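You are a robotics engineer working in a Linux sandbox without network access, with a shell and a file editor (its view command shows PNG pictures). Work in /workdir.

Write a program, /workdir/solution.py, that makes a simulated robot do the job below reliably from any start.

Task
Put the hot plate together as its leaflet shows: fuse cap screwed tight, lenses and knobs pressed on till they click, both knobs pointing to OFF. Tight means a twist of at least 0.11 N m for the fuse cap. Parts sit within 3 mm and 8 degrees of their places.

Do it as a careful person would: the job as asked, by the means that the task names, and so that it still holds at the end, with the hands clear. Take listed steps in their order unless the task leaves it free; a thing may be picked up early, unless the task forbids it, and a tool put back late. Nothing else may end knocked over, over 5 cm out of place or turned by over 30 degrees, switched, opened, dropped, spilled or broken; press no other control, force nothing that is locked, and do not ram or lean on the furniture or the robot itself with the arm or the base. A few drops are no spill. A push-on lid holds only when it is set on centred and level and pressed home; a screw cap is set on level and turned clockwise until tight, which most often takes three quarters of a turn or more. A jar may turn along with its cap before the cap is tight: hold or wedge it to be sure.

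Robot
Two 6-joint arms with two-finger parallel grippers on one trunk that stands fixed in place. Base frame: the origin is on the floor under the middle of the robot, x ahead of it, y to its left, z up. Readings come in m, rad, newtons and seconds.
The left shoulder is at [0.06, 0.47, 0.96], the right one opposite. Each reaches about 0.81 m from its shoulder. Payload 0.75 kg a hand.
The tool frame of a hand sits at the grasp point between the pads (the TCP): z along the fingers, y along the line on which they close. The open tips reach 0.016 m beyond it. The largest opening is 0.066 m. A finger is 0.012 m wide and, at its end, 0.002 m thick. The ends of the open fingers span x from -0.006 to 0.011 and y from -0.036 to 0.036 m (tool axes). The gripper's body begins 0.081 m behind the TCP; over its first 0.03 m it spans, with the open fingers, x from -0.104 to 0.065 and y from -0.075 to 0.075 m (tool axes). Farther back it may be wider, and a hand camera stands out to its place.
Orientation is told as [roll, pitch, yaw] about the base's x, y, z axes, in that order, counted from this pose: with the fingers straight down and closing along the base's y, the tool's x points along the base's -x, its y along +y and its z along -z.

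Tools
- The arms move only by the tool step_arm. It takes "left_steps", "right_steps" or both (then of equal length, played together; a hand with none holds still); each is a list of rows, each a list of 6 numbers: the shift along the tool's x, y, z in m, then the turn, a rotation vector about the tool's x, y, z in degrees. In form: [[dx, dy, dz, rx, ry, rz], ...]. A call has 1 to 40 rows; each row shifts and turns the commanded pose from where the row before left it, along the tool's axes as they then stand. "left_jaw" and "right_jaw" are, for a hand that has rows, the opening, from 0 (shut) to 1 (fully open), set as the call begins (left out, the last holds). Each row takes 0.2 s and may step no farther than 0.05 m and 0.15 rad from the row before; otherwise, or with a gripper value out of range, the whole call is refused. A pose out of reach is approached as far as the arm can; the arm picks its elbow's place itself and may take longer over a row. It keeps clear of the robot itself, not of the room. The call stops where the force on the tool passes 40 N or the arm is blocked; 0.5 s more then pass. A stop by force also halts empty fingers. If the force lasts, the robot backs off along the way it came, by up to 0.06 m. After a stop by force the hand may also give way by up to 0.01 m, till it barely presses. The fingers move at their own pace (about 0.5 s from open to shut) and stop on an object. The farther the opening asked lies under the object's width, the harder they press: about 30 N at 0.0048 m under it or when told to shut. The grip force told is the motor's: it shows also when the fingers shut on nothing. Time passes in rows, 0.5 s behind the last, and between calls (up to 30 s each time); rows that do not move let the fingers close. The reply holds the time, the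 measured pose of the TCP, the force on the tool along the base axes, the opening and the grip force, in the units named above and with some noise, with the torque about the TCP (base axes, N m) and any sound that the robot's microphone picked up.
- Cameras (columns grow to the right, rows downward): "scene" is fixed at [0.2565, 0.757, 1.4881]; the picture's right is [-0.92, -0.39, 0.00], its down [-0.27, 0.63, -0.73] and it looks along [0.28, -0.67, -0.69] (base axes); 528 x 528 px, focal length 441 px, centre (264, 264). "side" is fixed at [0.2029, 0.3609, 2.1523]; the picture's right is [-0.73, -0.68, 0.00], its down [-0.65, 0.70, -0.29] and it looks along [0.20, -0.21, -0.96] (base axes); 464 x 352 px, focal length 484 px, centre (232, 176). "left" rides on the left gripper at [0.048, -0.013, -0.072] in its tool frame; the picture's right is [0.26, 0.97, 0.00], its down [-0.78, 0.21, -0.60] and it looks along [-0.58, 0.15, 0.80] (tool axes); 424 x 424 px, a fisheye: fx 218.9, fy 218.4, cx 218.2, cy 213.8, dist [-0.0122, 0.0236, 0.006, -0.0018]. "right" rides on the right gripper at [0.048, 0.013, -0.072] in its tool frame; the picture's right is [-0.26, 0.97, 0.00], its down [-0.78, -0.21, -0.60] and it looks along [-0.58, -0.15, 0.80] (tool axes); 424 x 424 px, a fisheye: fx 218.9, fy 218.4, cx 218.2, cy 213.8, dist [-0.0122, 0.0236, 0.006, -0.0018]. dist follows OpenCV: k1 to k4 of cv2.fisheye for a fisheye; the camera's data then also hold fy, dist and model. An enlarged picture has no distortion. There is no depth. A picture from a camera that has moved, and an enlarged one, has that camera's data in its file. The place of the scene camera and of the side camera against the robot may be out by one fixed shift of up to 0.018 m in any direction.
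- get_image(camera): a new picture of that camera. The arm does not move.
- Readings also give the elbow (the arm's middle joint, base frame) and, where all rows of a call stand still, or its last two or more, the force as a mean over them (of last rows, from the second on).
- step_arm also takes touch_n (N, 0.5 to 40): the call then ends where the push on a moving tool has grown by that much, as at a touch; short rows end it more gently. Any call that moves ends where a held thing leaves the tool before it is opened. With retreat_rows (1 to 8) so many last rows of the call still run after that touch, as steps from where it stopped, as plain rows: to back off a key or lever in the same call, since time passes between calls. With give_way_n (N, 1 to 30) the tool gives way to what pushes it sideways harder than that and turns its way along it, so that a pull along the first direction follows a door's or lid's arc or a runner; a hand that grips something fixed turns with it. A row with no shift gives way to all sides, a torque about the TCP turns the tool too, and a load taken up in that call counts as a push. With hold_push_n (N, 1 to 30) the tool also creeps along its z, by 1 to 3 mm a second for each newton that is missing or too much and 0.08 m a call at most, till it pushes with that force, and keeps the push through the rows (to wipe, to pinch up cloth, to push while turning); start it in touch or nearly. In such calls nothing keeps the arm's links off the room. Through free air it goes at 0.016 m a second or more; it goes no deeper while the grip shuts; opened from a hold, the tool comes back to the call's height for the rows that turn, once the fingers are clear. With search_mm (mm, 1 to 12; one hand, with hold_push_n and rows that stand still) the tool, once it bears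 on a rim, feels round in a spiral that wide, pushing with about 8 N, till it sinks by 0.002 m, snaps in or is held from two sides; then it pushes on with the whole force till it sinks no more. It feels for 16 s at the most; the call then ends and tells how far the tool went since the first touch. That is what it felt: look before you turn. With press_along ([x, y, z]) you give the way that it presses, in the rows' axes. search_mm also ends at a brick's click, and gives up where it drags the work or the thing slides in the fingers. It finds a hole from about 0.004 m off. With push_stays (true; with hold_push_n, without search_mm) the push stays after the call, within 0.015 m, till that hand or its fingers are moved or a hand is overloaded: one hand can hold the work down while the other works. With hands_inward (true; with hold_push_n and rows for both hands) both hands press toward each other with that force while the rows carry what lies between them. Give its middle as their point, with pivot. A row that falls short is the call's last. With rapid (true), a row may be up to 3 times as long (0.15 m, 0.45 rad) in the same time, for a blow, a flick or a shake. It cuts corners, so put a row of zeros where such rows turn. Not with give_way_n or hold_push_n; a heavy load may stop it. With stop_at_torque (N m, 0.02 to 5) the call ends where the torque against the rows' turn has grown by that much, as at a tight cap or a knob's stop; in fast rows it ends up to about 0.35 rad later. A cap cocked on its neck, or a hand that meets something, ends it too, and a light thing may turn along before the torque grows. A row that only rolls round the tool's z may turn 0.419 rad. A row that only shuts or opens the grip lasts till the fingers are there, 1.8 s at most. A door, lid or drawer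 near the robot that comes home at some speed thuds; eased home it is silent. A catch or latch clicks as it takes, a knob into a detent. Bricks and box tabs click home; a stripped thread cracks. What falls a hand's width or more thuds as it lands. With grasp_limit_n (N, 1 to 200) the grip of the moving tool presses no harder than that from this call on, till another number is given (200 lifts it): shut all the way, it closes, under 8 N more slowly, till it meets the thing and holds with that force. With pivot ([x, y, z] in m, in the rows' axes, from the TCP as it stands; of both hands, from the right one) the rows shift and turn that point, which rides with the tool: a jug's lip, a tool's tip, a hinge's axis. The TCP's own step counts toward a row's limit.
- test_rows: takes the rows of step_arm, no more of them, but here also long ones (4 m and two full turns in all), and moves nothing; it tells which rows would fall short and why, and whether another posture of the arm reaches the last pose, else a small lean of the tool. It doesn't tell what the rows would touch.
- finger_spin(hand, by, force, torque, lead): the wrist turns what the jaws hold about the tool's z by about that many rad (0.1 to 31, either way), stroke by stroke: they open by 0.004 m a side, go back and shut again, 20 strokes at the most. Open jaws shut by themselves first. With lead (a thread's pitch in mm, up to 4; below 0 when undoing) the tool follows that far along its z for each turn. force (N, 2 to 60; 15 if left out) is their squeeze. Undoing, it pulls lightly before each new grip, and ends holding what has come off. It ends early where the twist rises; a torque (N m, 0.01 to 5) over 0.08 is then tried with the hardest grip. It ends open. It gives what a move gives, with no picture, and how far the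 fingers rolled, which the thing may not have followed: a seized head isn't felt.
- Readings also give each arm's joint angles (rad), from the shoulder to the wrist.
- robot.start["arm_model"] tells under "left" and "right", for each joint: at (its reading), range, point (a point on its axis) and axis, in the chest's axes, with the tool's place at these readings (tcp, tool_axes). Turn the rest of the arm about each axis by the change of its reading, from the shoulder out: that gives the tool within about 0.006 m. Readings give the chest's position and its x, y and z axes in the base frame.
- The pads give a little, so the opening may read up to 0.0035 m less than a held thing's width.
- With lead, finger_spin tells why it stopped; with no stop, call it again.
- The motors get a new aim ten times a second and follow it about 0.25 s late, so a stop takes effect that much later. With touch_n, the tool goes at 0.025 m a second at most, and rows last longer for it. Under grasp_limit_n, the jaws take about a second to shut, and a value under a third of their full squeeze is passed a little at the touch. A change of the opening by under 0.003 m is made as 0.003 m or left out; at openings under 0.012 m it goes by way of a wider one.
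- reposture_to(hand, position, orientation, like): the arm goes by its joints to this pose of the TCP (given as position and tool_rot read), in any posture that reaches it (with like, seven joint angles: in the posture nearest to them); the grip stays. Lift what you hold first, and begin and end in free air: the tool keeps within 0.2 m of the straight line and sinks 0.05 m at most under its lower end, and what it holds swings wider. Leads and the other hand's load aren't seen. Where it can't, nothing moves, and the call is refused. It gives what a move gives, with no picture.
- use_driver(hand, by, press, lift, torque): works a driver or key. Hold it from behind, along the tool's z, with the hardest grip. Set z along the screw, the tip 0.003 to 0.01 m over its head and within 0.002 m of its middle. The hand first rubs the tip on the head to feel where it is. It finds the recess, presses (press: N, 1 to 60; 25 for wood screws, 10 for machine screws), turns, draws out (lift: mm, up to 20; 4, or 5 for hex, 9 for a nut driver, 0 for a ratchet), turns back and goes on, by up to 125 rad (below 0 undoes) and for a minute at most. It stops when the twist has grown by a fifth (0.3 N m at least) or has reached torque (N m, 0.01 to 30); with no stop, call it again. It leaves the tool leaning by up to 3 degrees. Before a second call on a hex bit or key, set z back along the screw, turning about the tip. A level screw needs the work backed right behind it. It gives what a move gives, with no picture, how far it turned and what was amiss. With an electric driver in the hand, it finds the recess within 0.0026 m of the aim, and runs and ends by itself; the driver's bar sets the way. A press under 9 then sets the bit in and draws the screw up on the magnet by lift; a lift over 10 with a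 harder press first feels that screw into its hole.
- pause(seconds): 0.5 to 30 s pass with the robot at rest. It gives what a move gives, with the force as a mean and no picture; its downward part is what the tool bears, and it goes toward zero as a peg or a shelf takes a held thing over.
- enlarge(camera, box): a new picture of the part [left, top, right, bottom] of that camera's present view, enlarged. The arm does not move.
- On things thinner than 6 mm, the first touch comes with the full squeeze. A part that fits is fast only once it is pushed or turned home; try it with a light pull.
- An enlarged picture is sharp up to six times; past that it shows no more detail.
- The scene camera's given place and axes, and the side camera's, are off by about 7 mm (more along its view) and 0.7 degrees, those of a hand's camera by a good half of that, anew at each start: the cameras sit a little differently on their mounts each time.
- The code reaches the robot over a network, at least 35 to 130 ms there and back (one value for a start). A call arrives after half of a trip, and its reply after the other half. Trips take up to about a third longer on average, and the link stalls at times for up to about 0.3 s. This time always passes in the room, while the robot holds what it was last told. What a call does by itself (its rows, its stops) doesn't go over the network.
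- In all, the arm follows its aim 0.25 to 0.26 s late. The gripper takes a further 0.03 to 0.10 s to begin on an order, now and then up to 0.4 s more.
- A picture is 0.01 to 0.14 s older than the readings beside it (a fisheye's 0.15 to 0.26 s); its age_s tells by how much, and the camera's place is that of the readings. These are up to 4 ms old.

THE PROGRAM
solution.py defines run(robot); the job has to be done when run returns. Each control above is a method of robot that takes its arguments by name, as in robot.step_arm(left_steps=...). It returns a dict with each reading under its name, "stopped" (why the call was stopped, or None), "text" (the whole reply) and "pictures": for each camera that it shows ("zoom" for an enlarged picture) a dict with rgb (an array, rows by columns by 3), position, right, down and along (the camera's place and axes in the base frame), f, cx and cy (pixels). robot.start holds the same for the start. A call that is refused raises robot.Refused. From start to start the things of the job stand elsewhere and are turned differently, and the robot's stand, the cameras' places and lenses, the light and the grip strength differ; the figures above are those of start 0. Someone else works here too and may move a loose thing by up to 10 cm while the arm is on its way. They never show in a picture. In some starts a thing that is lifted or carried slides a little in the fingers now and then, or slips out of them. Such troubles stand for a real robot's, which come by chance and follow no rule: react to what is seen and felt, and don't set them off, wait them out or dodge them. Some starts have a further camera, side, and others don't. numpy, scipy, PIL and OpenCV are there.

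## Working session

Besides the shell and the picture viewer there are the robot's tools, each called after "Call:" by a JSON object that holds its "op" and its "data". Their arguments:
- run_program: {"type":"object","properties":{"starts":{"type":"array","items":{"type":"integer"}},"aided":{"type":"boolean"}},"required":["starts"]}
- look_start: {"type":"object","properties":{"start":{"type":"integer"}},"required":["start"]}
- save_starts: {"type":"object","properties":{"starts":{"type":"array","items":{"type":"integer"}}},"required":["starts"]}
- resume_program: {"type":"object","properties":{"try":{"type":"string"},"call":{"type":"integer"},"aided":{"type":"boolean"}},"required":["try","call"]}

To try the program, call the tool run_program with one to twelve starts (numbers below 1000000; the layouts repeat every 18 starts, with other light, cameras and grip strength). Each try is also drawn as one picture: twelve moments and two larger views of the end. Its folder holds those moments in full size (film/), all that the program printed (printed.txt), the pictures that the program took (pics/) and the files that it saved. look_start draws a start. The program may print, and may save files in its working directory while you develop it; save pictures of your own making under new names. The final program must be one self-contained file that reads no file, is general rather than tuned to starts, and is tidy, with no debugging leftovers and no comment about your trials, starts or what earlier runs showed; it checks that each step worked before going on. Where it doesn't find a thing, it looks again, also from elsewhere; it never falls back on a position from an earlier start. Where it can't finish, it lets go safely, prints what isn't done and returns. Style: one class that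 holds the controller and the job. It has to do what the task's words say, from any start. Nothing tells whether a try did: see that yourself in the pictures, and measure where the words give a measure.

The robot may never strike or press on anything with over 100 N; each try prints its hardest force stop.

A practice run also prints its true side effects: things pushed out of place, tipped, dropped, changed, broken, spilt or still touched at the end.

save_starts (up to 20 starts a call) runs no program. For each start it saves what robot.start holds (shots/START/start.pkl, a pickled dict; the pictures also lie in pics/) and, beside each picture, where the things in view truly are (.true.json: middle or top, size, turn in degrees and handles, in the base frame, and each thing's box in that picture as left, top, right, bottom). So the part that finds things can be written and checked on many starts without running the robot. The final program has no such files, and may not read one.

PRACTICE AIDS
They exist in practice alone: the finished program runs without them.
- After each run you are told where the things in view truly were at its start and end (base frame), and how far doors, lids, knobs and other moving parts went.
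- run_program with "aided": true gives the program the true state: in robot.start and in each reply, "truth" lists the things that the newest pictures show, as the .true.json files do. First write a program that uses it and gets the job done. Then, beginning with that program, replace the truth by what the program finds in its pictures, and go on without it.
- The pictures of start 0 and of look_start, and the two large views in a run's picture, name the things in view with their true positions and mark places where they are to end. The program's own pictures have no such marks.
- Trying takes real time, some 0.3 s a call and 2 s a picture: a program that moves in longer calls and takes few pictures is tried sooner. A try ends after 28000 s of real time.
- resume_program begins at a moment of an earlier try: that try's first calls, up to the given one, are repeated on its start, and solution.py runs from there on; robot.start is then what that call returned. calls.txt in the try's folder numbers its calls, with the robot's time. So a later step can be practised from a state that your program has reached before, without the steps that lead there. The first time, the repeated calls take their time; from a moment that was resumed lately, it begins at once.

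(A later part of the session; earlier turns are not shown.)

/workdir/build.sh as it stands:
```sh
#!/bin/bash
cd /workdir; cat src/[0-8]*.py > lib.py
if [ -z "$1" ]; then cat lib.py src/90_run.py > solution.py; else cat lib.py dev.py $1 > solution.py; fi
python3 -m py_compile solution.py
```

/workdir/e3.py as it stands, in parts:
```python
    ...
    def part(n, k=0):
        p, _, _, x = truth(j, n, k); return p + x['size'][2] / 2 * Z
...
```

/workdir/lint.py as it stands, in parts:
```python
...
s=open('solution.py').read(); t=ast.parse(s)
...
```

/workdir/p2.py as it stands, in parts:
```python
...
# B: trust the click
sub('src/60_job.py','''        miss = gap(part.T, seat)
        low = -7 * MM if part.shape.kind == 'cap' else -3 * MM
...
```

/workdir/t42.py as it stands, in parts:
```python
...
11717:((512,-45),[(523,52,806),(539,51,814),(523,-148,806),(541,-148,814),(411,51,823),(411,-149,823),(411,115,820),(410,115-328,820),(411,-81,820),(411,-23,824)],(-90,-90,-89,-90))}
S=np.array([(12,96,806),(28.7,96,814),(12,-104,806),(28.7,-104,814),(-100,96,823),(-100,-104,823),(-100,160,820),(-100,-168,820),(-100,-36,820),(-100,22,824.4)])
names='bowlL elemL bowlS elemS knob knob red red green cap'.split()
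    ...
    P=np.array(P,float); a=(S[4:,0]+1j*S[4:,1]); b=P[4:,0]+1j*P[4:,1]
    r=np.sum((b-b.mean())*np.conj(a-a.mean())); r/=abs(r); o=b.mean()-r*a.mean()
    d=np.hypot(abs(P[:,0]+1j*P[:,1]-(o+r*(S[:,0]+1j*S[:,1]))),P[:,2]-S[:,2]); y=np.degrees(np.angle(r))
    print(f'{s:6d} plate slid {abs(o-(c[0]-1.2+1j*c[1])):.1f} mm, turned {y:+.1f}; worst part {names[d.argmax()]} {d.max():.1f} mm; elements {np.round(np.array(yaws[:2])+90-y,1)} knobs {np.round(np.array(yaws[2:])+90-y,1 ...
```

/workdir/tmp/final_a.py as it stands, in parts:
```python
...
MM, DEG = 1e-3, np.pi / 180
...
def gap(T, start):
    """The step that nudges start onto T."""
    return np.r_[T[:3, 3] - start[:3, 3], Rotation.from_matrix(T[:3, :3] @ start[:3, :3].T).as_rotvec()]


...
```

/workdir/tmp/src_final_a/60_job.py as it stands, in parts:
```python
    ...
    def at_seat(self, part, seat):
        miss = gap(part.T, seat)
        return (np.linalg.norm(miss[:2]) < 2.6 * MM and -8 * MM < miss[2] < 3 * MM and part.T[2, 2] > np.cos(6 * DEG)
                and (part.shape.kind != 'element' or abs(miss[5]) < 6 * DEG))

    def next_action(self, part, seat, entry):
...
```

```bash
cd /workdir && python3 - <<'EOF'
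p='src/60_job.py'; s=open(p).read()
old='''        miss = gap(part.T, seat)
        return (np.linalg.norm(miss[:2]) < 2.6 * MM and -8 * MM < miss[2] < 3 * MM and part.T[2, 2] > np.cos(6 * DEG)
                and (part.shape.kind != 'element' or abs(miss[5]) < 6 * DEG))
'''
new='''        """Whether a part is in its place. An element has play in its bowl, and so is judged more closely."""
        miss = gap(part.T, seat)
        aside, turn = (2.2 * MM, 6 * DEG) if part.shape.kind == 'element' else (2.6 * MM, np.inf)
        return (np.linalg.norm(miss[:2]) < aside and -8 * MM < miss[2] < 3 * MM and part.T[2, 2] > np.cos(6 * DEG)
                and abs(miss[5]) < turn)
'''
assert s.count(old)==1; open(p,'w').write(s.replace(old,new))
EOF
./build.sh && cp solution.py tmp/final_b.py && diff tmp/final_a.py solution.py; python3 lint.py
```

```text
1678a1679
>         """Whether a part is in its place. An element has play in its bowl, and so is judged more closely."""
1680,1681c1681,1683
<         return (np.linalg.norm(miss[:2]) < 2.6 * MM and -8 * MM < miss[2] < 3 * MM and part.T[2, 2] > np.cos(6 * DEG)
<                 and (part.shape.kind != 'element' or abs(miss[5]) < 6 * DEG))
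---
>         aside, turn = (2.2 * MM, 6 * DEG) if part.shape.kind == 'element' else (2.6 * MM, np.inf)
>         return (np.linalg.norm(miss[:2]) < aside and -8 * MM < miss[2] < 3 * MM and part.T[2, 2] > np.cos(6 * DEG)
>                 and abs(miss[5]) < turn)
unused def __init__
kw once default
kw once borderValue
kw once indexing
kw once rcond
undefined set()
```

Call:
{"op": "run_program", "data": {"starts": [12600,13502,14405,15311,16215,17116,18014,18901,19806,20704,21617,22503], "aided": false}}

```text
start 12600: the program ran to its end; ended at 975 s after 710 calls; force stops 1, the hardest at 40 N; side effects: none; picture: runs/039_start12600/film.png
truly, at the start (base frame, m): large chrome bowl middle [0.48, 0.37, 0.768], turned -90.0 degrees; large heating element middle [0.658, 0.37, 0.77], turned -90.0 degrees; small chrome bowl middle [0.441, -0.292, 0.768], turned 57.0 degrees; small heating element middle [0.658, -0.26, 0.77], turned -90.0 degrees; cartridge fuse middle [0.427, 0.075, 0.776], turned -90.0 degrees; control knob middle [0.429, 0.25, 0.763], turned -65.0 degrees; control knob middle [0.412, -0.111, 0.763], turned -98.0 degrees; red lamp lens middle [0.415, 0.184, 0.76], turned -25.0 degrees; red lamp lens middle [0.386, 0.057, 0.748], turned 20.0 degrees; green lamp lens middle [0.448, -0.038, 0.76], turned 92.0 degrees; fuse cap middle [0.441, -0.167, 0.764], turned 58.0 degrees; hot plate middle [0.612, 0.055, 0.788], turned -90.0 degrees; hot plate parts board middle [0.575, 0.055, 0.755], turned -90.0 degrees; bamboo tray middle [0.55, -0.52, 0.755], turned -90.0 degrees
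truly, at the end (base frame, m): large chrome bowl middle [0.62, 0.15, 0.806], turned -159.0 degrees; large heating element middle [0.637, 0.149, 0.814], turned -90.0 degrees; small chrome bowl middle [0.621, -0.05, 0.806], turned 157.0 degrees; small heating element middle [0.638, -0.051, 0.814], turned -89.0 degrees; control knob middle [0.508, 0.148, 0.823], turned -90.0 degrees; control knob middle [0.51, -0.052, 0.823], turned -91.0 degrees; red lamp lens middle [0.507, 0.212, 0.82], turned -14.0 degrees; red lamp lens middle [0.51, -0.116, 0.82], turned 49.0 degrees; green lamp lens middle [0.509, 0.016, 0.82], turned 89.0 degrees; fuse cap middle [0.509, 0.074, 0.824], turned -100.0 degrees; bamboo tray middle [0.55, -0.52, 0.755], turned -90.0 degrees; folded teal t-shirt middle [0.585, 0.585, 0.771], turned -89.0 degrees; folded teal t-shirt middle [0.595, 0.589, 0.75], turned -91.0 degrees
red lens: the hand does not get to its place
knob: it is not where it was
The hot plate is put together.

start 13502: the program ran to its end; ended at 809 s after 610 calls; force stops 0; side effects: none; picture: runs/039_start13502/film.png
truly, at the start (base frame, m): large chrome bowl middle [0.48, 0.27, 0.768], turned -90.0 degrees; large heating element middle [0.658, 0.27, 0.77], turned -90.0 degrees; small chrome bowl middle [0.48, -0.36, 0.768], turned -90.0 degrees; small heating element middle [0.658, -0.36, 0.77], turned -90.0 degrees; cartridge fuse middle [0.427, -0.025, 0.776], turned -90.0 degrees; control knob middle [0.429, 0.15, 0.763], turned -65.0 degrees; control knob middle [0.602, -0.452, 0.763], turned 18.0 degrees; red lamp lens middle [0.417, 0.019, 0.76], turned 162.0 degrees; red lamp lens middle [0.438, -0.142, 0.76], turned 179.0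 degrees; green lamp lens middle [0.385, -0.029, 0.748], turned -139.0 degrees; fuse cap middle [0.42, 0.099, 0.764], turned 4.0 degrees; hot plate middle [0.612, -0.045, 0.788], turned -90.0 degrees; hot plate parts board middle [0.575, -0.045, 0.755], turned -90.0 degrees
truly, at the end (base frame, m): large chrome bowl middle [0.62, 0.049, 0.806], turned -168.0 degrees; large heating element middle [0.637, 0.049, 0.814], turned -88.0 degrees; small chrome bowl middle [0.622, -0.151, 0.806], turned -119.0 degrees; small heating element middle [0.638, -0.151, 0.814], turned -89.0 degrees; control knob middle [0.508, 0.048, 0.823], turned -90.0 degrees; control knob middle [0.51, -0.152, 0.823], turned -87.0 degrees; red lamp lens middle [0.507, 0.112, 0.82], turned 174.0 degrees; red lamp lens middle [0.511, -0.216, 0.82], turned -160.0 degrees; green lamp lens middle [0.509, -0.084, 0.82], turned -96.0 degrees; fuse cap middle [0.509, -0.026, 0.824], turned -95.0 degrees; folded teal t-shirt middle [0.585, 0.485, 0.771], turned -89.0 degrees; folded teal t-shirt middle [0.595, 0.489, 0.75], turned -91.0 degrees; bamboo tray middle [0.55, -0.62, 0.755], turned -90.0 degrees
The hot plate is put together.

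start 14405: the program ran to its end; ended at 780 s after 561 calls; force stops 0; side effects: none; picture: runs/039_start14405/film.png
truly, at the start (base frame, m): large chrome bowl middle [0.38, 0.32, 0.768], turned -90.0 degrees; large heating element middle [0.558, 0.32, 0.77], turned -90.0 degrees; small chrome bowl middle [0.361, -0.317, 0.768], turned -167.0 degrees; small heating element middle [0.558, -0.31, 0.77], turned -90.0 degrees; cartridge fuse middle [0.327, 0.025, 0.776], turned -90.0 degrees; control knob middle [0.31, 0.207, 0.763], turned -173.0 degrees; control knob middle [0.304, -0.118, 0.763], turned -39.0 degrees; red lamp lens middle [0.296, -0.002, 0.76], turned 154.0 degrees; red lamp lens middle [0.347, 0.09, 0.76], turned 64.0 degrees; green lamp lens middle [0.488, -0.387, 0.76], turned -88.0 degrees; fuse cap middle [0.327, -0.045, 0.764], turned -90.0 degrees; hot plate middle [0.512, 0.005, 0.788], turned -90.0 degrees; hot plate parts board middle [0.475, 0.005, 0.755], turned -90.0 degrees
truly, at the end (base frame, m): large chrome bowl middle [0.523, 0.101, 0.806], turned -80.0 degrees; large heating element middle [0.541, 0.101, 0.814], turned -90.0 degrees; small chrome bowl middle [0.524, -0.099, 0.806], turned -177.0 degrees; small heating element middle [0.541, -0.099, 0.814], turned -90.0 degrees; control knob middle [0.411, 0.101, 0.823], turned -91.0 degrees; control knob middle [0.411, -0.099, 0.823], turned -91.0 degrees; red lamp lens middle [0.411, -0.163, 0.82], turned 134.0 degrees; red lamp lens middle [0.411, 0.165, 0.82], turned 24.0 degrees; green lamp lens middle [0.411, -0.031, 0.82], turned -47.0 degrees; fuse cap middle [0.411, 0.027, 0.824], turned 170.0 degrees; folded teal t-shirt middle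 [0.485, 0.535, 0.771], turned -89.0 degrees; bamboo tray middle [0.45, -0.57, 0.755], turned -90.0 degrees; folded teal t-shirt middle [0.495, 0.539, 0.75], turned -91.0 degrees; scouring salt tub middle [0.655, -0.45, 0.773], turned -90.0 degrees; palm brush middle [0.655, -0.52, 0.771], turned -90.0 degrees; pan wax tin middle [0.655, -0.595, 0.758], turned -90.0 degrees
The hot plate is put together.

start 15311: the program ran to its end; ended at 812 s after 616 calls; force stops 0; side effects: none; picture: runs/039_start15311/film.png
truly, at the start (base frame, m): large chrome bowl middle [0.38, 0.32, 0.768], turned -90.0 degrees; large heating element middle [0.558, 0.32, 0.77], turned -90.0 degrees; small chrome bowl middle [0.358, -0.327, 0.768], turned -126.0 degrees; small heating element middle [0.595, -0.324, 0.769], turned -174.0 degrees; cartridge fuse middle [0.327, 0.025, 0.776], turned -90.0 degrees; control knob middle [0.307, 0.136, 0.763], turned 93.0 degrees; control knob middle [0.286, -0.194, 0.759], turned -109.0 degrees; red lamp lens middle [0.298, 0.022, 0.76], turned 146.0 degrees; red lamp lens middle [0.352, -0.006, 0.76], turned 132.0 degrees; green lamp lens middle [0.34, -0.049, 0.76], turned 123.0 degrees; fuse cap middle [0.298, -0.061, 0.764], turned 112.0 degrees; hot plate middle [0.512, 0.005, 0.788], turned -90.0 degrees; hot plate parts board middle [0.475, 0.005, 0.755], turned -90.0 degrees
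truly, at the end (base frame, m): large chrome bowl middle [0.524, 0.102, 0.806], turned -130.0 degrees; large heating element middle [0.54, 0.102, 0.814], turned -90.0 degrees; small chrome bowl middle [0.522, -0.099, 0.806], turned -86.0 degrees; small heating element middle [0.54, -0.099, 0.814], turned -90.0 degrees; control knob middle [0.411, 0.101, 0.823], turned -92.0 degrees; control knob middle [0.411, -0.099, 0.823], turned -92.0 degrees; red lamp lens middle [0.411, 0.165, 0.82], turned 136.0 degrees; red lamp lens middle [0.411, -0.163, 0.82], turned 174.0 degrees; green lamp lens middle [0.411, -0.031, 0.82], turned 162.0 degrees; fuse cap middle [0.411, 0.027, 0.824], turned 26.0 degrees; folded teal t-shirt middle [0.485, 0.535, 0.771], turned -89.0 degrees; bamboo tray middle [0.45, -0.57, 0.755], turned -90.0 degrees; folded teal t-shirt middle [0.495, 0.539, 0.75], turned -91.0 degrees; scouring salt tub middle [0.655, -0.45, 0.773], turned -90.0 degrees; palm brush middle [0.655, -0.52, 0.771], turned -90.0 degrees; pan wax tin middle [0.655, -0.595, 0.758], turned -90.0 degrees
The hot plate is put together.

start 16215: the program ran to its end; ended at 823 s after 593 calls; force stops 0; side effects: none; picture: runs/039_start16215/film.png
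truly, at the start (base frame, m): large chrome bowl middle [0.43, 0.27, 0.768], turned -90.0 degrees; large heating element middle [0.608, 0.27, 0.77], turned -90.0 degrees; small chrome bowl middle [0.409, -0.361, 0.768], turned -165.0 degrees; small heating element middle [0.608, -0.37, 0.77], turned 17.0 degrees; cartridge fuse middle [0.377, -0.025, 0.776], turned -90.0 degrees; control knob middle [0.379, 0.15, 0.763], turned -65.0 degrees; control knob middle [0.379, -0.24, 0.763], turned -130.0 degrees; red lamp lens middle [0.368, -0.187, 0.76], turned -164.0 degrees; red lamp lens middle [0.356, 0.066, 0.76], turned 29.0 degrees; green lamp lens middle [0.335, -0.151, 0.748], turned 24.0 degrees; fuse cap middle [0.368, -0.07, 0.764], turned -40.0 degrees; hot plate middle [0.562, -0.045, 0.788], turned -90.0 degrees; hot plate parts board middle [0.525, -0.045, 0.755], turned -90.0 degrees
truly, at the end (base frame, m): large chrome bowl middle [0.572, 0.05, 0.806], turned -60.0 degrees; large heating element middle [0.589, 0.05, 0.814], turned -89.0 degrees; small chrome bowl middle [0.574, -0.151, 0.806], turned -124.0 degrees; small heating element middle [0.589, -0.15, 0.814], turned -89.0 degrees; control knob middle [0.46, 0.05, 0.823], turned -89.0 degrees; control knob middle [0.461, -0.15, 0.823], turned -92.0 degrees; red lamp lens middle [0.461, -0.214, 0.82], turned -175.0 degrees; red lamp lens middle [0.459, 0.114, 0.82], turned 42.0 degrees; green lamp lens middle [0.46, -0.082, 0.82], turned 72.0 degrees; fuse cap middle [0.46, -0.024, 0.824], turned -143.0 degrees; folded teal t-shirt middle [0.535, 0.485, 0.771], turned -89.0 degrees; folded teal t-shirt middle [0.545, 0.489, 0.75], turned -91.0 degrees; bamboo tray middle [0.5, -0.62,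 0.755], turned -90.0 degrees
The hot plate is put together.

start 17116: the program ran to its end; ended at 805 s after 611 calls; force stops 0; side effects: none; picture: runs/039_start17116/film.png
truly, at the start (base frame, m): large chrome bowl middle [0.36, 0.317, 0.768], turned -178.0 degrees; large heating element middle [0.558, 0.32, 0.77], turned -90.0 degrees; small chrome bowl middle [0.352, -0.302, 0.768], turned 87.0 degrees; small heating element middle [0.558, -0.31, 0.77], turned -90.0 degrees; cartridge fuse middle [0.327, 0.025, 0.776], turned -90.0 degrees; control knob middle [0.299, 0.198, 0.763], turned -51.0 degrees; control knob middle [0.299, -0.188, 0.763], turned 170.0 degrees; red lamp lens middle [0.301, 0.064, 0.76], turned -76.0 degrees; red lamp lens middle [0.337, 0.053, 0.76], turned 110.0 degrees; green lamp lens middle [0.276, 0.017, 0.748], turned 14.0 degrees; fuse cap middle [0.327, -0.045, 0.764], turned -90.0 degrees; hot plate middle [0.512, 0.005, 0.788], turned -90.0 degrees; hot plate parts board middle [0.475, 0.005, 0.755], turned -90.0 degrees
truly, at the end (base frame, m): large chrome bowl middle [0.523, 0.1, 0.806], turned 142.0 degrees; large heating element middle [0.54, 0.101, 0.814], turned -90.0 degrees; small chrome bowl middle [0.522, -0.099, 0.806], turned 134.0 degrees; small heating element middle [0.539, -0.1, 0.814], turned -90.0 degrees; control knob middle [0.411, 0.101, 0.823], turned -92.0 degrees; control knob middle [0.411, -0.099, 0.823], turned -94.0 degrees; red lamp lens middle [0.411, 0.165, 0.82], turned -54.0 degrees; red lamp lens middle [0.411, -0.163, 0.82], turned 121.0 degrees; green lamp lens middle [0.411, -0.031, 0.82], turned 47.0 degrees; fuse cap middle [0.411, 0.027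, 0.824], turned 169.0 degrees; folded teal t-shirt middle [0.485, 0.535, 0.771], turned -89.0 degrees; bamboo tray middle [0.45, -0.57, 0.755], turned -90.0 degrees; folded teal t-shirt middle [0.495, 0.539, 0.75], turned -91.0 degrees; scouring salt tub middle [0.655, -0.45, 0.773], turned -90.0 degrees; palm brush middle [0.655, -0.52, 0.771], turned -90.0 degrees; pan wax tin middle [0.655, -0.595, 0.758], turned -90.0 degrees
The hot plate is put together.

start 18014: the program ran to its end; ended at 847 s after 605 calls; force stops 0; side effects: none; picture: runs/039_start18014/film.png
truly, at the start (base frame, m): large chrome bowl middle [0.43, 0.32, 0.768], turned -90.0 degrees; large heating element middle [0.608, 0.32, 0.77], turned -90.0 degrees; small chrome bowl middle [0.425, -0.33, 0.768], turned -179.0 degrees; small heating element middle [0.62, -0.295, 0.77], turned -177.0 degrees; cartridge fuse middle [0.377, 0.025, 0.776], turned -90.0 degrees; control knob middle [0.391, 0.2, 0.763], turned -11.0 degrees; control knob middle [0.363, -0.214, 0.763], turned 4.0 degrees; red lamp lens middle [0.389, -0.006, 0.76], turned -151.0 degrees; red lamp lens middle [0.324, -0.117, 0.748], turned -28.0 degrees; green lamp lens middle [0.328, -0.325, 0.748], turned 162.0 degrees; fuse cap middle [0.396, -0.151, 0.764], turned -105.0 degrees; hot plate middle [0.562, 0.005, 0.788], turned -90.0 degrees; hot plate parts board middle [0.525, 0.005, 0.755], turned -90.0 degrees
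truly, at the end (base frame, m): large chrome bowl middle [0.572, 0.101, 0.806], turned -160.0 degrees; large heating element middle [0.59, 0.101, 0.814], turned -90.0 degrees; small chrome bowl middle [0.572, -0.098, 0.806], turned -110.0 degrees; small heating element middle [0.59, -0.099, 0.814], turned -90.0 degrees; cartridge fuse middle [0.461, 0.028, 0.808], turned -92.0 degrees; control knob middle [0.461, 0.102, 0.823], turned -89.0 degrees; control knob middle [0.46, -0.098, 0.823], turned -92.0 degrees; red lamp lens middle [0.461, 0.166, 0.82], turned -162.0 degrees; red lamp lens middle [0.46, -0.162, 0.82], turned 124.0 degrees; green lamp lens middle [0.46, -0.03, 0.82], turned -161.0 degrees; fuse cap middle [0.461, 0.028, 0.824], turned -175.0 degrees; folded teal t-shirt middle [0.535, 0.536, 0.771], turned -89.0 degrees; bamboo tray middle [0.5, -0.57, 0.755], turned -90.0 degrees; folded teal t-shirt middle [0.545, 0.54, 0.75], turned -91.0 degrees; scouring salt tub middle [0.705, -0.45, 0.773], turned -90.0 degrees
The hot plate is put together.

start 18901: the program ran to its end; ended at 863 s after 604 calls; force stops 0; side effects: none; picture: runs/039_start18901/film.png
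truly, at the start (base frame, m): large chrome bowl middle [0.38, 0.32, 0.768], turned -90.0 degrees; large heating element middle [0.558, 0.32, 0.77], turned -90.0 degrees; small chrome bowl middle [0.354, -0.351, 0.768], turned 162.0 degrees; small heating element middle [0.551, -0.302, 0.77], turned 178.0 degrees; cartridge fuse middle [0.327, 0.025, 0.776], turned -90.0 degrees; control knob middle [0.284, 0.205, 0.759], turned 26.0 degrees; control knob middle [0.331, -0.227, 0.763], turned -146.0 degrees; red lamp lens middle [0.339, -0.088, 0.76], turned 131.0 degrees; red lamp lens middle [0.344, -0.004, 0.76], turned -115.0 degrees; green lamp lens middle [0.285, -0.09, 0.748], turned 101.0 degrees; fuse cap middle [0.313, 0.09, 0.764], turned 52.0 degrees; hot plate middle [0.512, 0.005, 0.788], turned -90.0 degrees; hot plate parts board middle [0.475, 0.005, 0.755], turned -90.0 degrees
truly, at the end (base frame, m): large chrome bowl middle [0.523, 0.101, 0.806], turned -130.0 degrees; large heating element middle [0.539, 0.1, 0.814], turned -89.0 degrees; small chrome bowl middle [0.522, -0.098, 0.806], turned -159.0 degrees; small heating element middle [0.539, -0.098, 0.814], turned -90.0 degrees; control knob middle [0.411, 0.102, 0.823], turned -90.0 degrees; control knob middle [0.41, -0.098, 0.823], turned -95.0 degrees; red lamp lens middle [0.41, -0.162, 0.82], turned 171.0 degrees; red lamp lens middle [0.411, 0.166, 0.82], turned -155.0 degrees; green lamp lens middle [0.41, -0.03, 0.82], turned -31.0 degrees; fuse cap middle [0.411, 0.028, 0.824], turned -32.0 degrees; folded teal t-shirt middle [0.485, 0.535, 0.771], turned -89.0 degrees; bamboo tray middle [0.45, -0.57, 0.755], turned -90.0 degrees; folded teal t-shirt middle [0.495, 0.539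, 0.75], turned -91.0 degrees; scouring salt tub middle [0.655, -0.45, 0.773], turned -90.0 degrees; palm brush middle [0.655, -0.52, 0.771], turned -90.0 degrees; pan wax tin middle [0.655, -0.595, 0.758], turned -90.0 degrees
fuse cap: it lies otherwise than was thought
green lens: it lies otherwise than was thought
The hot plate is put together.

start 19806: the program ran to its end; ended at 895 s after 642 calls; force stops 0; side effects: none; picture: runs/039_start19806/film.png
truly, at the start (base frame, m): large chrome bowl middle [0.48, 0.37, 0.768], turned -90.0 degrees; large heating element middle [0.658, 0.37, 0.77], turned -90.0 degrees; small chrome bowl middle [0.48, -0.26, 0.768], turned -90.0 degrees; small heating element middle [0.658, -0.26, 0.77], turned -90.0 degrees; cartridge fuse middle [0.427, 0.075, 0.776], turned -90.0 degrees; control knob middle [0.429, 0.25, 0.763], turned -65.0 degrees; control knob middle [0.429, -0.14, 0.763], turned -130.0 degrees; red lamp lens middle [0.397, -0.087, 0.76], turned 147.0 degrees; red lamp lens middle [0.401, 0.035, 0.76], turned 114.0 degrees; green lamp lens middle [0.598, -0.174, 0.76], turned 177.0 degrees; fuse cap middle [0.42, -0.017, 0.764], turned 75.0 degrees; hot plate middle [0.612, 0.055, 0.788], turned -90.0 degrees; hot plate parts board middle [0.575, 0.055, 0.755], turned -90.0 degrees
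truly, at the end (base frame, m): large chrome bowl middle [0.623, 0.152, 0.806], turned -60.0 degrees; large heating element middle [0.64, 0.151, 0.814], turned -91.0 degrees; small chrome bowl middle [0.62, -0.048, 0.806], turned 180.0 degrees; small heating element middle [0.637, -0.048, 0.814], turned -91.0 degrees; control knob middle [0.51, 0.153, 0.823], turned -88.0 degrees; control knob middle [0.508, -0.047, 0.823], turned -91.0 degrees; red lamp lens middle [0.511, 0.217, 0.82], turned 135.0 degrees; green lamp lens middle [0.509, 0.021, 0.82], turned 148.0 degrees; fuse cap middle [0.51, 0.079, 0.824], turned -20.0 degrees; bamboo tray middle [0.55, -0.52, 0.755], turned -90.0 degrees; folded teal t-shirt middle [0.585, 0.585, 0.771], turned -89.0 degrees; folded teal t-shirt middle [0.595, 0.589, 0.75], turned -91.0 degrees
green lens: it lies otherwise than was thought
The hot plate is put together.

start 20704: the program ran to its end; ended at 778 s after 556 calls; force stops 0; side effects: none; picture: runs/039_start20704/film.png
truly, at the start (base frame, m): large chrome bowl middle [0.38, 0.37, 0.768], turned -90.0 degrees; large heating element middle [0.606, 0.371, 0.766], turned -179.0 degrees; small chrome bowl middle [0.337, -0.277, 0.768], turned -7.0 degrees; small heating element middle [0.558, -0.26, 0.77], turned -90.0 degrees; cartridge fuse middle [0.327, 0.075, 0.776], turned -90.0 degrees; control knob middle [0.329, 0.25, 0.763], turned -65.0 degrees; control knob middle [0.338, -0.068, 0.763], turned 21.0 degrees; red lamp lens middle [0.298, 0.141, 0.76], turned -87.0 degrees; red lamp lens middle [0.317, 0.175, 0.76], turned -48.0 degrees; green lamp lens middle [0.446, -0.358, 0.76], turned -106.0 degrees; fuse cap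 middle [0.326, 0.015, 0.764], turned 39.0 degrees; hot plate middle [0.512, 0.055, 0.788], turned -90.0 degrees; hot plate parts board middle [0.475, 0.055, 0.755], turned -90.0 degrees
truly, at the end (base frame, m): large chrome bowl middle [0.524, 0.152, 0.806], turned -100.0 degrees; large heating element middle [0.54, 0.15, 0.814], turned -90.0 degrees; small chrome bowl middle [0.522, -0.049, 0.806], turned -48.0 degrees; small heating element middle [0.539, -0.05, 0.814], turned -90.0 degrees; control knob middle [0.411, 0.151, 0.823], turned -89.0 degrees; control knob middle [0.41, -0.049, 0.823], turned -89.0 degrees; red lamp lens middle [0.41, -0.113, 0.82], turned -107.0 degrees; red lamp lens middle [0.411, 0.215, 0.82], turned -36.0 degrees; green lamp lens middle [0.411, 0.019, 0.82], turned -47.0 degrees; fuse cap middle [0.411, 0.077, 0.824], turned -71.0 degrees; bamboo tray middle [0.45, -0.52, 0.755], turned -90.0 degrees; folded teal t-shirt middle [0.485, 0.585, 0.771], turned -89.0 degrees; folded teal t-shirt middle [0.495, 0.589, 0.75], turned -91.0 degrees; palm brush middle [0.655, -0.47, 0.771], turned -90.0 degrees; scouring salt tub middle [0.655, -0.4, 0.773], turned -90.0 degrees; pan wax tin middle [0.655, -0.545, 0.758], turned -90.0 degrees
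The hot plate is put together.

start 21617: the program ran to its end; ended at 828 s after 624 calls; force stops 0; side effects: none; picture: runs/039_start21617/film.png
truly, at the start (base frame, m): large chrome bowl middle [0.38, 0.27, 0.768], turned -90.0 degrees; large heating element middle [0.558, 0.27, 0.77], turned -90.0 degrees; small chrome bowl middle [0.38, -0.36, 0.768], turned -90.0 degrees; small heating element middle [0.55, -0.375, 0.77], turned 117.0 degrees; cartridge fuse middle [0.327, -0.025, 0.776], turned -90.0 degrees; control knob middle [0.329, 0.15, 0.763], turned -65.0 degrees; control knob middle [0.311, -0.245, 0.763], turned 127.0 degrees; red lamp lens middle [0.286, -0.014, 0.748], turned 0.0 degrees; red lamp lens middle [0.3, 0.019, 0.76], turned 167.0 degrees; green lamp lens middle [0.297, -0.05, 0.76], turned 57.0 degrees; fuse cap middle [0.302, -0.189, 0.764], turned 76.0 degrees; hot plate middle [0.512, -0.045, 0.788], turned -90.0 degrees; hot plate parts board middle [0.475, -0.045, 0.755], turned -90.0 degrees
truly, at the end (base frame, m): large chrome bowl middle [0.519, 0.049, 0.806], turned -59.0 degrees; large heating element middle [0.536, 0.05, 0.814], turned -89.0 degrees; small chrome bowl middle [0.522, -0.151, 0.806], turned -79.0 degrees; small heating element middle [0.538, -0.151, 0.814], turned -89.0 degrees; control knob middle [0.407, 0.048, 0.823], turned -87.0 degrees; control knob middle [0.41, -0.152, 0.823], turned -89.0 degrees; red lamp lens middle [0.411, -0.216, 0.82], turned -50.0 degrees; red lamp lens middle [0.406, 0.112, 0.82], turned 178.0 degrees; green lamp lens middle [0.409, -0.084, 0.82], turned 37.0 degrees; fuse cap middle [0.408, -0.026, 0.824], turned -12.0 degrees;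 folded teal t-shirt middle [0.485, 0.485, 0.771], turned -89.0 degrees; folded teal t-shirt middle [0.495, 0.489, 0.75], turned -91.0 degrees; bamboo tray middle [0.45, -0.62, 0.755], turned -90.0 degrees; scouring salt tub middle [0.655, -0.5, 0.773], turned -90.0 degrees; palm brush middle [0.655, -0.57, 0.771], turned -90.0 degrees
The hot plate is put together.

start 22503: the program ran to its end; ended at 854 s after 575 calls; force stops 0; side effects: none; picture: runs/039_start22503/film.png
truly, at the start (base frame, m): large chrome bowl middle [0.43, 0.32, 0.768], turned -90.0 degrees; large heating element middle [0.608, 0.32, 0.77], turned -90.0 degrees; small chrome bowl middle [0.414, -0.337, 0.768], turned -9.0 degrees; small heating element middle [0.629, -0.333, 0.77], turned -10.0 degrees; cartridge fuse middle [0.377, 0.025, 0.776], turned -90.0 degrees; control knob middle [0.352, 0.207, 0.763], turned 69.0 degrees; control knob middle [0.352, -0.191, 0.763], turned -105.0 degrees; red lamp lens middle [0.352, 0.057, 0.76], turned -109.0 degrees; red lamp lens middle [0.328, 0.0, 0.748], turned -12.0 degrees; green lamp lens middle [0.457, -0.229, 0.76], turned 88.0 degrees; fuse cap middle [0.376, -0.087, 0.764], turned 69.0 degrees; hot plate middle [0.562, 0.005, 0.788], turned -90.0 degrees; hot plate parts board middle [0.525, 0.005, 0.755], turned -90.0 degrees
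truly, at the end (base frame, m): large chrome bowl middle [0.573, 0.1, 0.806], turned -150.0 degrees; large heating element middle [0.59, 0.101, 0.814], turned -90.0 degrees; small chrome bowl middle [0.573, -0.099, 0.806], turned -49.0 degrees; small heating element middle [0.589, -0.099, 0.814], turned -90.0 degrees; control knob middle [0.461, 0.102, 0.823], turned -89.0 degrees; control knob middle [0.46, -0.098, 0.823], turned -92.0 degrees; red lamp lens middle [0.461, 0.166, 0.82], turned -88.0 degrees; red lamp lens middle [0.46, -0.162, 0.82], turned 8.0 degrees; green lamp lens middle [0.46, -0.03, 0.82], turned 67.0 degrees; fuse cap middle [0.461, 0.028, 0.824], turned -21.0 degrees; bamboo tray middle [0.5, -0.57, 0.755], turned -90.0 degrees; folded teal t-shirt middle [0.535, 0.535, 0.771], turned -89.0 degrees; folded teal t-shirt middle [0.545, 0.539, 0.75], turned -91.0 degrees; scouring salt tub middle [0.705, -0.45, 0.773], turned -90.0 degrees
large element: it slipped out of the fingers
The hot plate is put together.
```

View /workdir/runs/039_start19806/film.png

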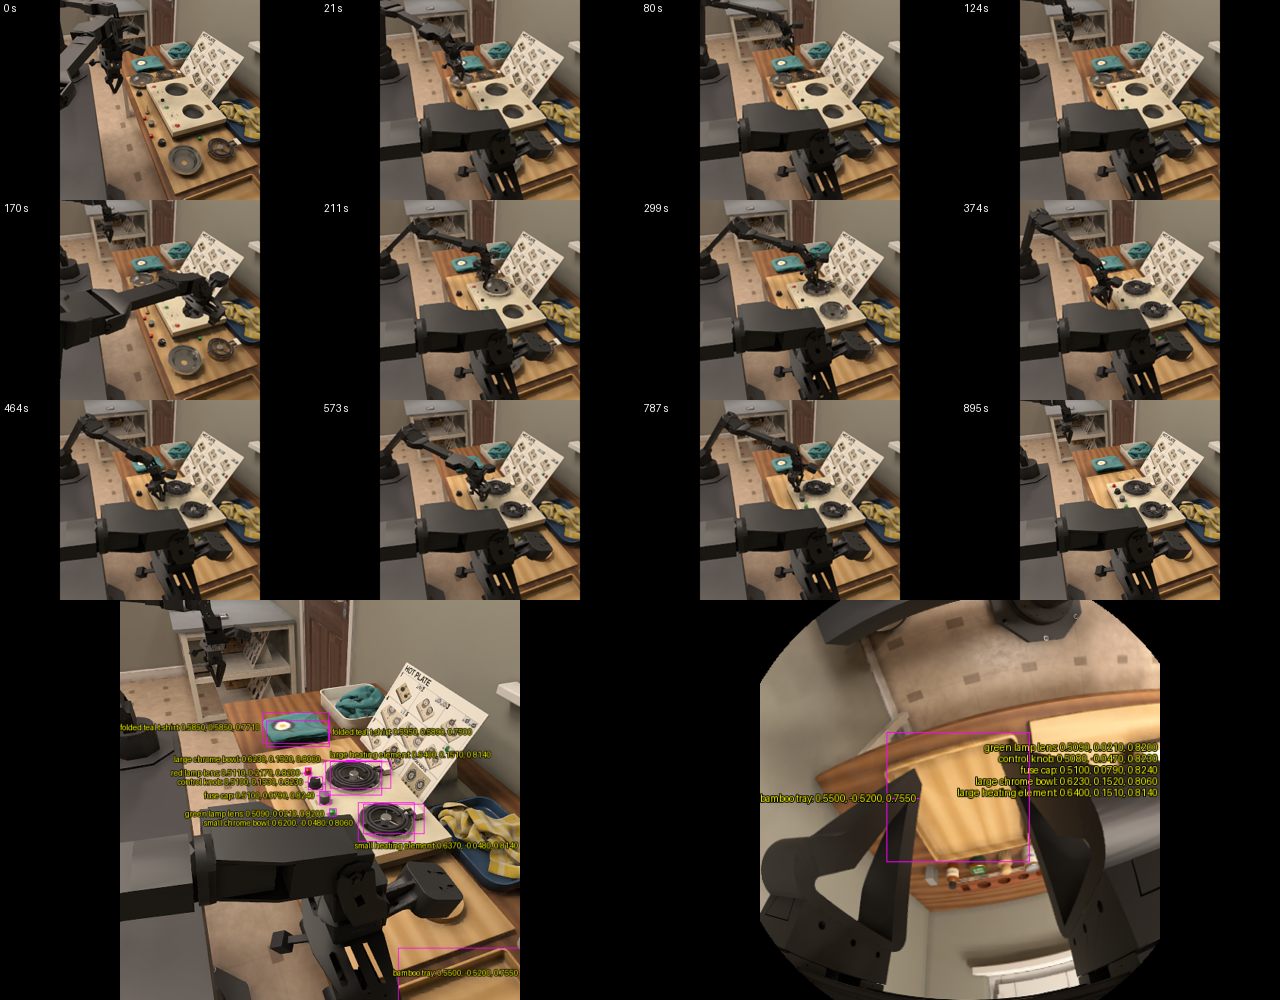

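View /workdir/runs/039_start12600/film.png

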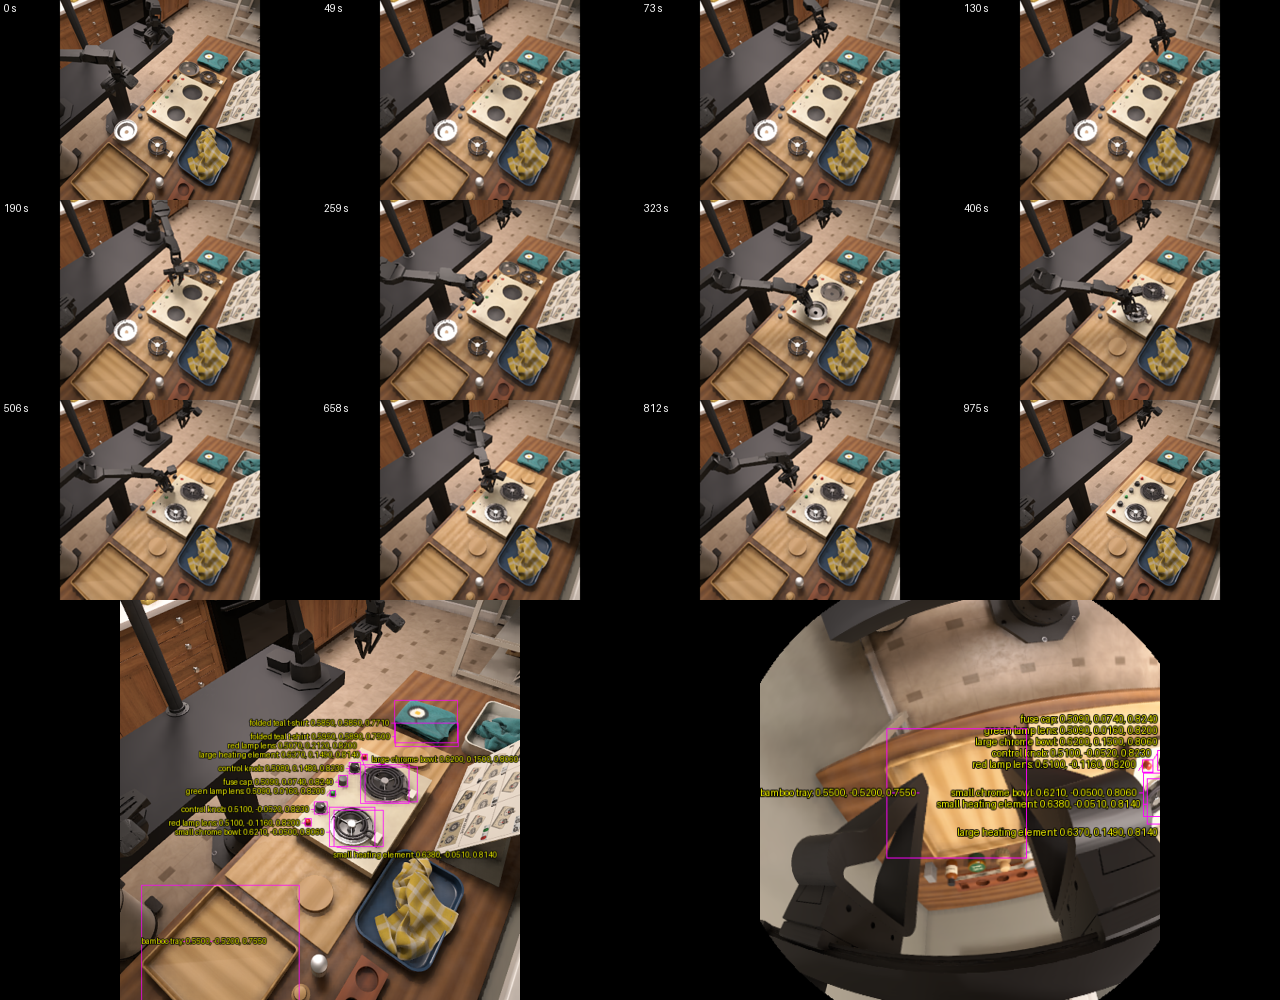

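```bash
cd /workdir; cmp solution.py tmp/final_b.py && echo "solution.py == final_b"; for s in 19806 12600; do ls runs/039_start$s; ls runs/039_start$s/film; ls runs/039_start$s/pics | wc -l; ls runs/039_start$s/pics | grep png | tail -45 | tr '\n' ' '; echo; done; grep -v -E "^[0-9]+ [0-9.]+ s (step_arm|get_image|enlarge)$" runs/039_start12600/calls.txt | head; cat mont.py
```

```text
solution.py == final_b
calls.txt
film
film.png
pics
printed.txt
solution.py
00_0s.png
01_21s.png
02_80s.png
03_124s.png
04_170s.png
05_211s.png
06_299s.png
07_374s.png
08_464s.png
09_573s.png
10_787s.png
11_895s.png
294
454_zoom.png 472_left.png 473_zoom.png 477_right.png 478_zoom.png 481_right.png 482_zoom.png 484_zoom.png 493_right.png 494_zoom.png 497_right.png 498_zoom.png 520_right.png 521_zoom.png 523_right.png 524_zoom.png 526_zoom.png 534_right.png 535_zoom.png 538_right.png 539_zoom.png 565_right.png 566_zoom.png 569_left.png 570_zoom.png 572_zoom.png 580_left.png 581_zoom.png 587_left.png 588_zoom.png 598_left.png 599_zoom.png 612_left.png 613_zoom.png 641_left.png 642_zoom.png 645_right.png 646_zoom.png 648_zoom.png 654_right.png 655_zoom.png 658_right.png 659_zoom.png 687_right.png 688_zoom.png 
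calls.txt
film
film.png
pics
printed.txt
solution.py
00_0s.png
01_49s.png
02_73s.png
03_130s.png
04_190s.png
05_259s.png
06_323s.png
07_406s.png
08_506s.png
09_658s.png
10_812s.png
11_975s.png
334
537_zoom.png 565_left.png 566_zoom.png 568_left.png 594_left.png 595_zoom.png 600_right.png 601_zoom.png 603_zoom.png 619_right.png 620_zoom.png 622_zoom.png 630_right.png 631_zoom.png 634_right.png 635_zoom.png 654_right.png 655_zoom.png 658_left.png 659_zoom.png 661_left.png 662_zoom.png 663_zoom.png 664_zoom.png 666_left.png 667_zoom.png 668_zoom.png 670_left.png 671_zoom.png 673_zoom.png 680_left.png 681_zoom.png 683_left.png 684_zoom.png 705_left.png 706_zoom.png 709_right.png 710_zoom.png 712_zoom.png 717_right.png 718_zoom.png 721_right.png 722_zoom.png 752_right.png 753_zoom.png 
import sys, numpy as np
from PIL import Image, ImageDraw
def montage(files, out, cols=3, size=None, label=True):
    ims=[Image.open(f).convert('RGB') for f in files]
    if size: ims=[im.resize((size, int(size*im.height/im.width)), Image.LANCZOS) for im in ims]
    w=max(i.width for i in ims); h=max(i.height for i in ims)
    rows=(len(ims)+cols-1)//cols
    M=Image.new('RGB',(w*cols,h*rows))
    d=ImageDraw.Draw(M)
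    for k,im in enumerate(ims):
        M.paste(im,((k%cols)*w,(k//cols)*h))
        if label: d.text(((k%cols)*w+3,(k//cols)*h+3), '/'.join(files[k].split('/')[-3:]).replace('pics/',''), fill=(255,255,0))
    M.save(out)
if __name__=='__main__':
    out=sys.argv[1]; cols=int(sys.argv[2]); size=int(sys.argv[3])
    montage(sys.argv[4:], out, cols, size or None)
```

```bash
cd /workdir && A=runs/039_start19806/pics; B=runs/039_start12600/pics; python3 mont.py tmp/lens19806.png 4 330 $A/565_right.png $A/566_zoom.png $A/687_right.png $A/688_zoom.png && python3 mont.py tmp/knob12600.png 5 260 $B/565_left.png $B/566_zoom.png $B/654_right.png $B/655_zoom.png $B/658_left.png $B/659_zoom.png $B/661_left.png $B/662_zoom.png $B/663_zoom.png $B/664_zoom.png $B/666_left.png $B/667_zoom.png $B/668_zoom.png $B/670_left.png $B/671_zoom.png; python3 - <<'EOF'
import re
s=open('/workdir/t42.py').read()
E='''E={
12600:((612,55),[(620,150,806),(637,149,814),(621,-50,806),(638,-51,814),(508,148,823),(510,-52,823),(507,212,820),(510,-116,820),(509,16,820),(509,74,824)],(-90,-89,-90,-91)),
13502:((612,-45),[(620,49,806),(637,49,814),(622,-151,806),(638,-151,814),(508,48,823),(510,-152,823),(507,112,820),(511,-216,820),(509,-84,820),(509,-26,824)],(-88,-89,-90,-87)),
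14405:((512,5),[(523,101,806),(541,101,814),(524,-99,806),(541,-99,814),(411,101,823),(411,-99,823),(411,165,820),(411,-163,820),(411,-31,820),(411,27,824)],(-90,-90,-91,-91)),
15311:((512,5),[(524,102,806),(540,102,814),(522,-99,806),(540,-99,814),(411,101,823),(411,-99,823),(411,165,820),(411,-163,820),(411,-31,820),(411,27,824)],(-90,-90,-92,-92)),
16215:((562,-45),[(572,50,806),(589,50,814),(574,-151,806),(589,-150,814),(460,50,823),(461,-150,823),(459,114,820),(461,-214,820),(460,-82,820),(460,-24,824)],(-89,-89,-89,-92)),
17116:((512,5),[(523,100,806),(540,101,814),(522,-99,806),(539,-100,814),(411,101,823),(411,-99,823),(411,165,820),(411,-163,820),(411,-31,820),(411,27,824)],(-90,-90,-92,-94)),
18014:((562,5),[(572,101,806),(590,101,814),(572,-98,806),(590,-99,814),(461,102,823),(460,-98,823),(461,166,820),(460,-162,820),(460,-30,820),(461,28,824)],(-90,-90,-89,-92)),
18901:((512,5),[(523,101,806),(539,100,814),(522,-98,806),(539,-98,814),(411,102,823),(410,-98,823),(411,166,820),(410,-162,820),(410,-30,820),(411,28,824)],(-89,-90,-90,-95)),
19806:((612,55),[(623,152,806),(640,151,814),(620,-48,806),(637,-48,814),(510,153,823),(508,-47,823),(511,217,820),(np.nan,)*3,(509,21,820),(510,79,824)],(-91,-91,-88,-91)),
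20704:((512,55),[(524,152,806),(540,150,814),(522,-49,806),(539,-50,814),(411,151,823),(410,-49,823),(411,215,820),(410,-113,820),(411,19,820),(411,77,824)],(-90,-90,-89,-89)),
21617:((512,-45),[(519,49,806),(536,50,814),(522,-151,806),(538,-151,814),(407,48,823),(410,-152,823),(406,112,820),(411,-216,820),(409,-84,820),(408,-26,824)],(-89,-89,-87,-89)),
22503:((562,5),[(573,100,806),(590,101,814),(573,-99,806),(589,-99,814),(461,102,823),(460,-98,823),(461,166,820),(460,-162,820),(460,-30,820),(461,28,824)],(-90,-90,-89,-92))}
'''
s=s[:s.index('E={')]+E+s[s.index('S=np.array'):]
s=s.replace("    r=np.sum(","    a,b=a[np.isfinite(b)],b[np.isfinite(b)]; r=np.sum(").replace('d.argmax()','np.nanargmax(d)').replace('d.max()','np.nanmax(d)')
exec(s)
EOF
```

```text
 12600 plate slid 2.9 mm, turned +0.5; worst part bowlS 1.2 mm; elements [-0.5  0.5] knobs [-0.5 -1.5] deg
 13502 plate slid 2.6 mm, turned +0.6; worst part elemS 0.9 mm; elements [1.4 0.4] knobs [-0.6  2.4] deg
 14405 plate slid 0.2 mm, turned +0.0; worst part elemL 1.3 mm; elements [0. 0.] knobs [-1. -1.] deg
 15311 plate slid 0.2 mm, turned +0.0; worst part bowlL 1.4 mm; elements [0. 0.] knobs [-2. -2.] deg
 16215 plate slid 0.8 mm, turned +0.3; worst part bowlS 2.1 mm; elements [0.7 0.7] knobs [ 0.7 -2.3] deg
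 17116 plate slid 0.2 mm, turned +0.0; worst part elemS 1.2 mm; elements [0. 0.] knobs [-2. -4.] deg
 18014 plate slid 0.7 mm, turned -0.2; worst part elemS 1.3 mm; elements [0.2 0.2] knobs [ 1.2 -1.8] deg
 18901 plate slid 0.7 mm, turned -0.2; worst part elemL 1.6 mm; elements [1.2 0.2] knobs [ 0.2 -4.8] deg
 19806 plate slid 1.8 mm, turned -0.6; worst part elemL 1.2 mm; elements [-0.4 -0.4] knobs [ 2.6 -0.4] deg
 20704 plate slid 0.4 mm, turned -0.2; worst part bowlL 1.7 mm; elements [0.2 0.2] knobs [1.2 1.2] deg
 21617 plate slid 2.8 mm, turned +0.9; worst part elemS 1.2 mm; elements [0.1 0.1] knobs [2.1 0.1] deg
 22503 plate slid 0.7 mm, turned -0.2; worst part bowlL 1.6 mm; elements [0.2 0.2] knobs [ 1.2 -1.8] deg
```

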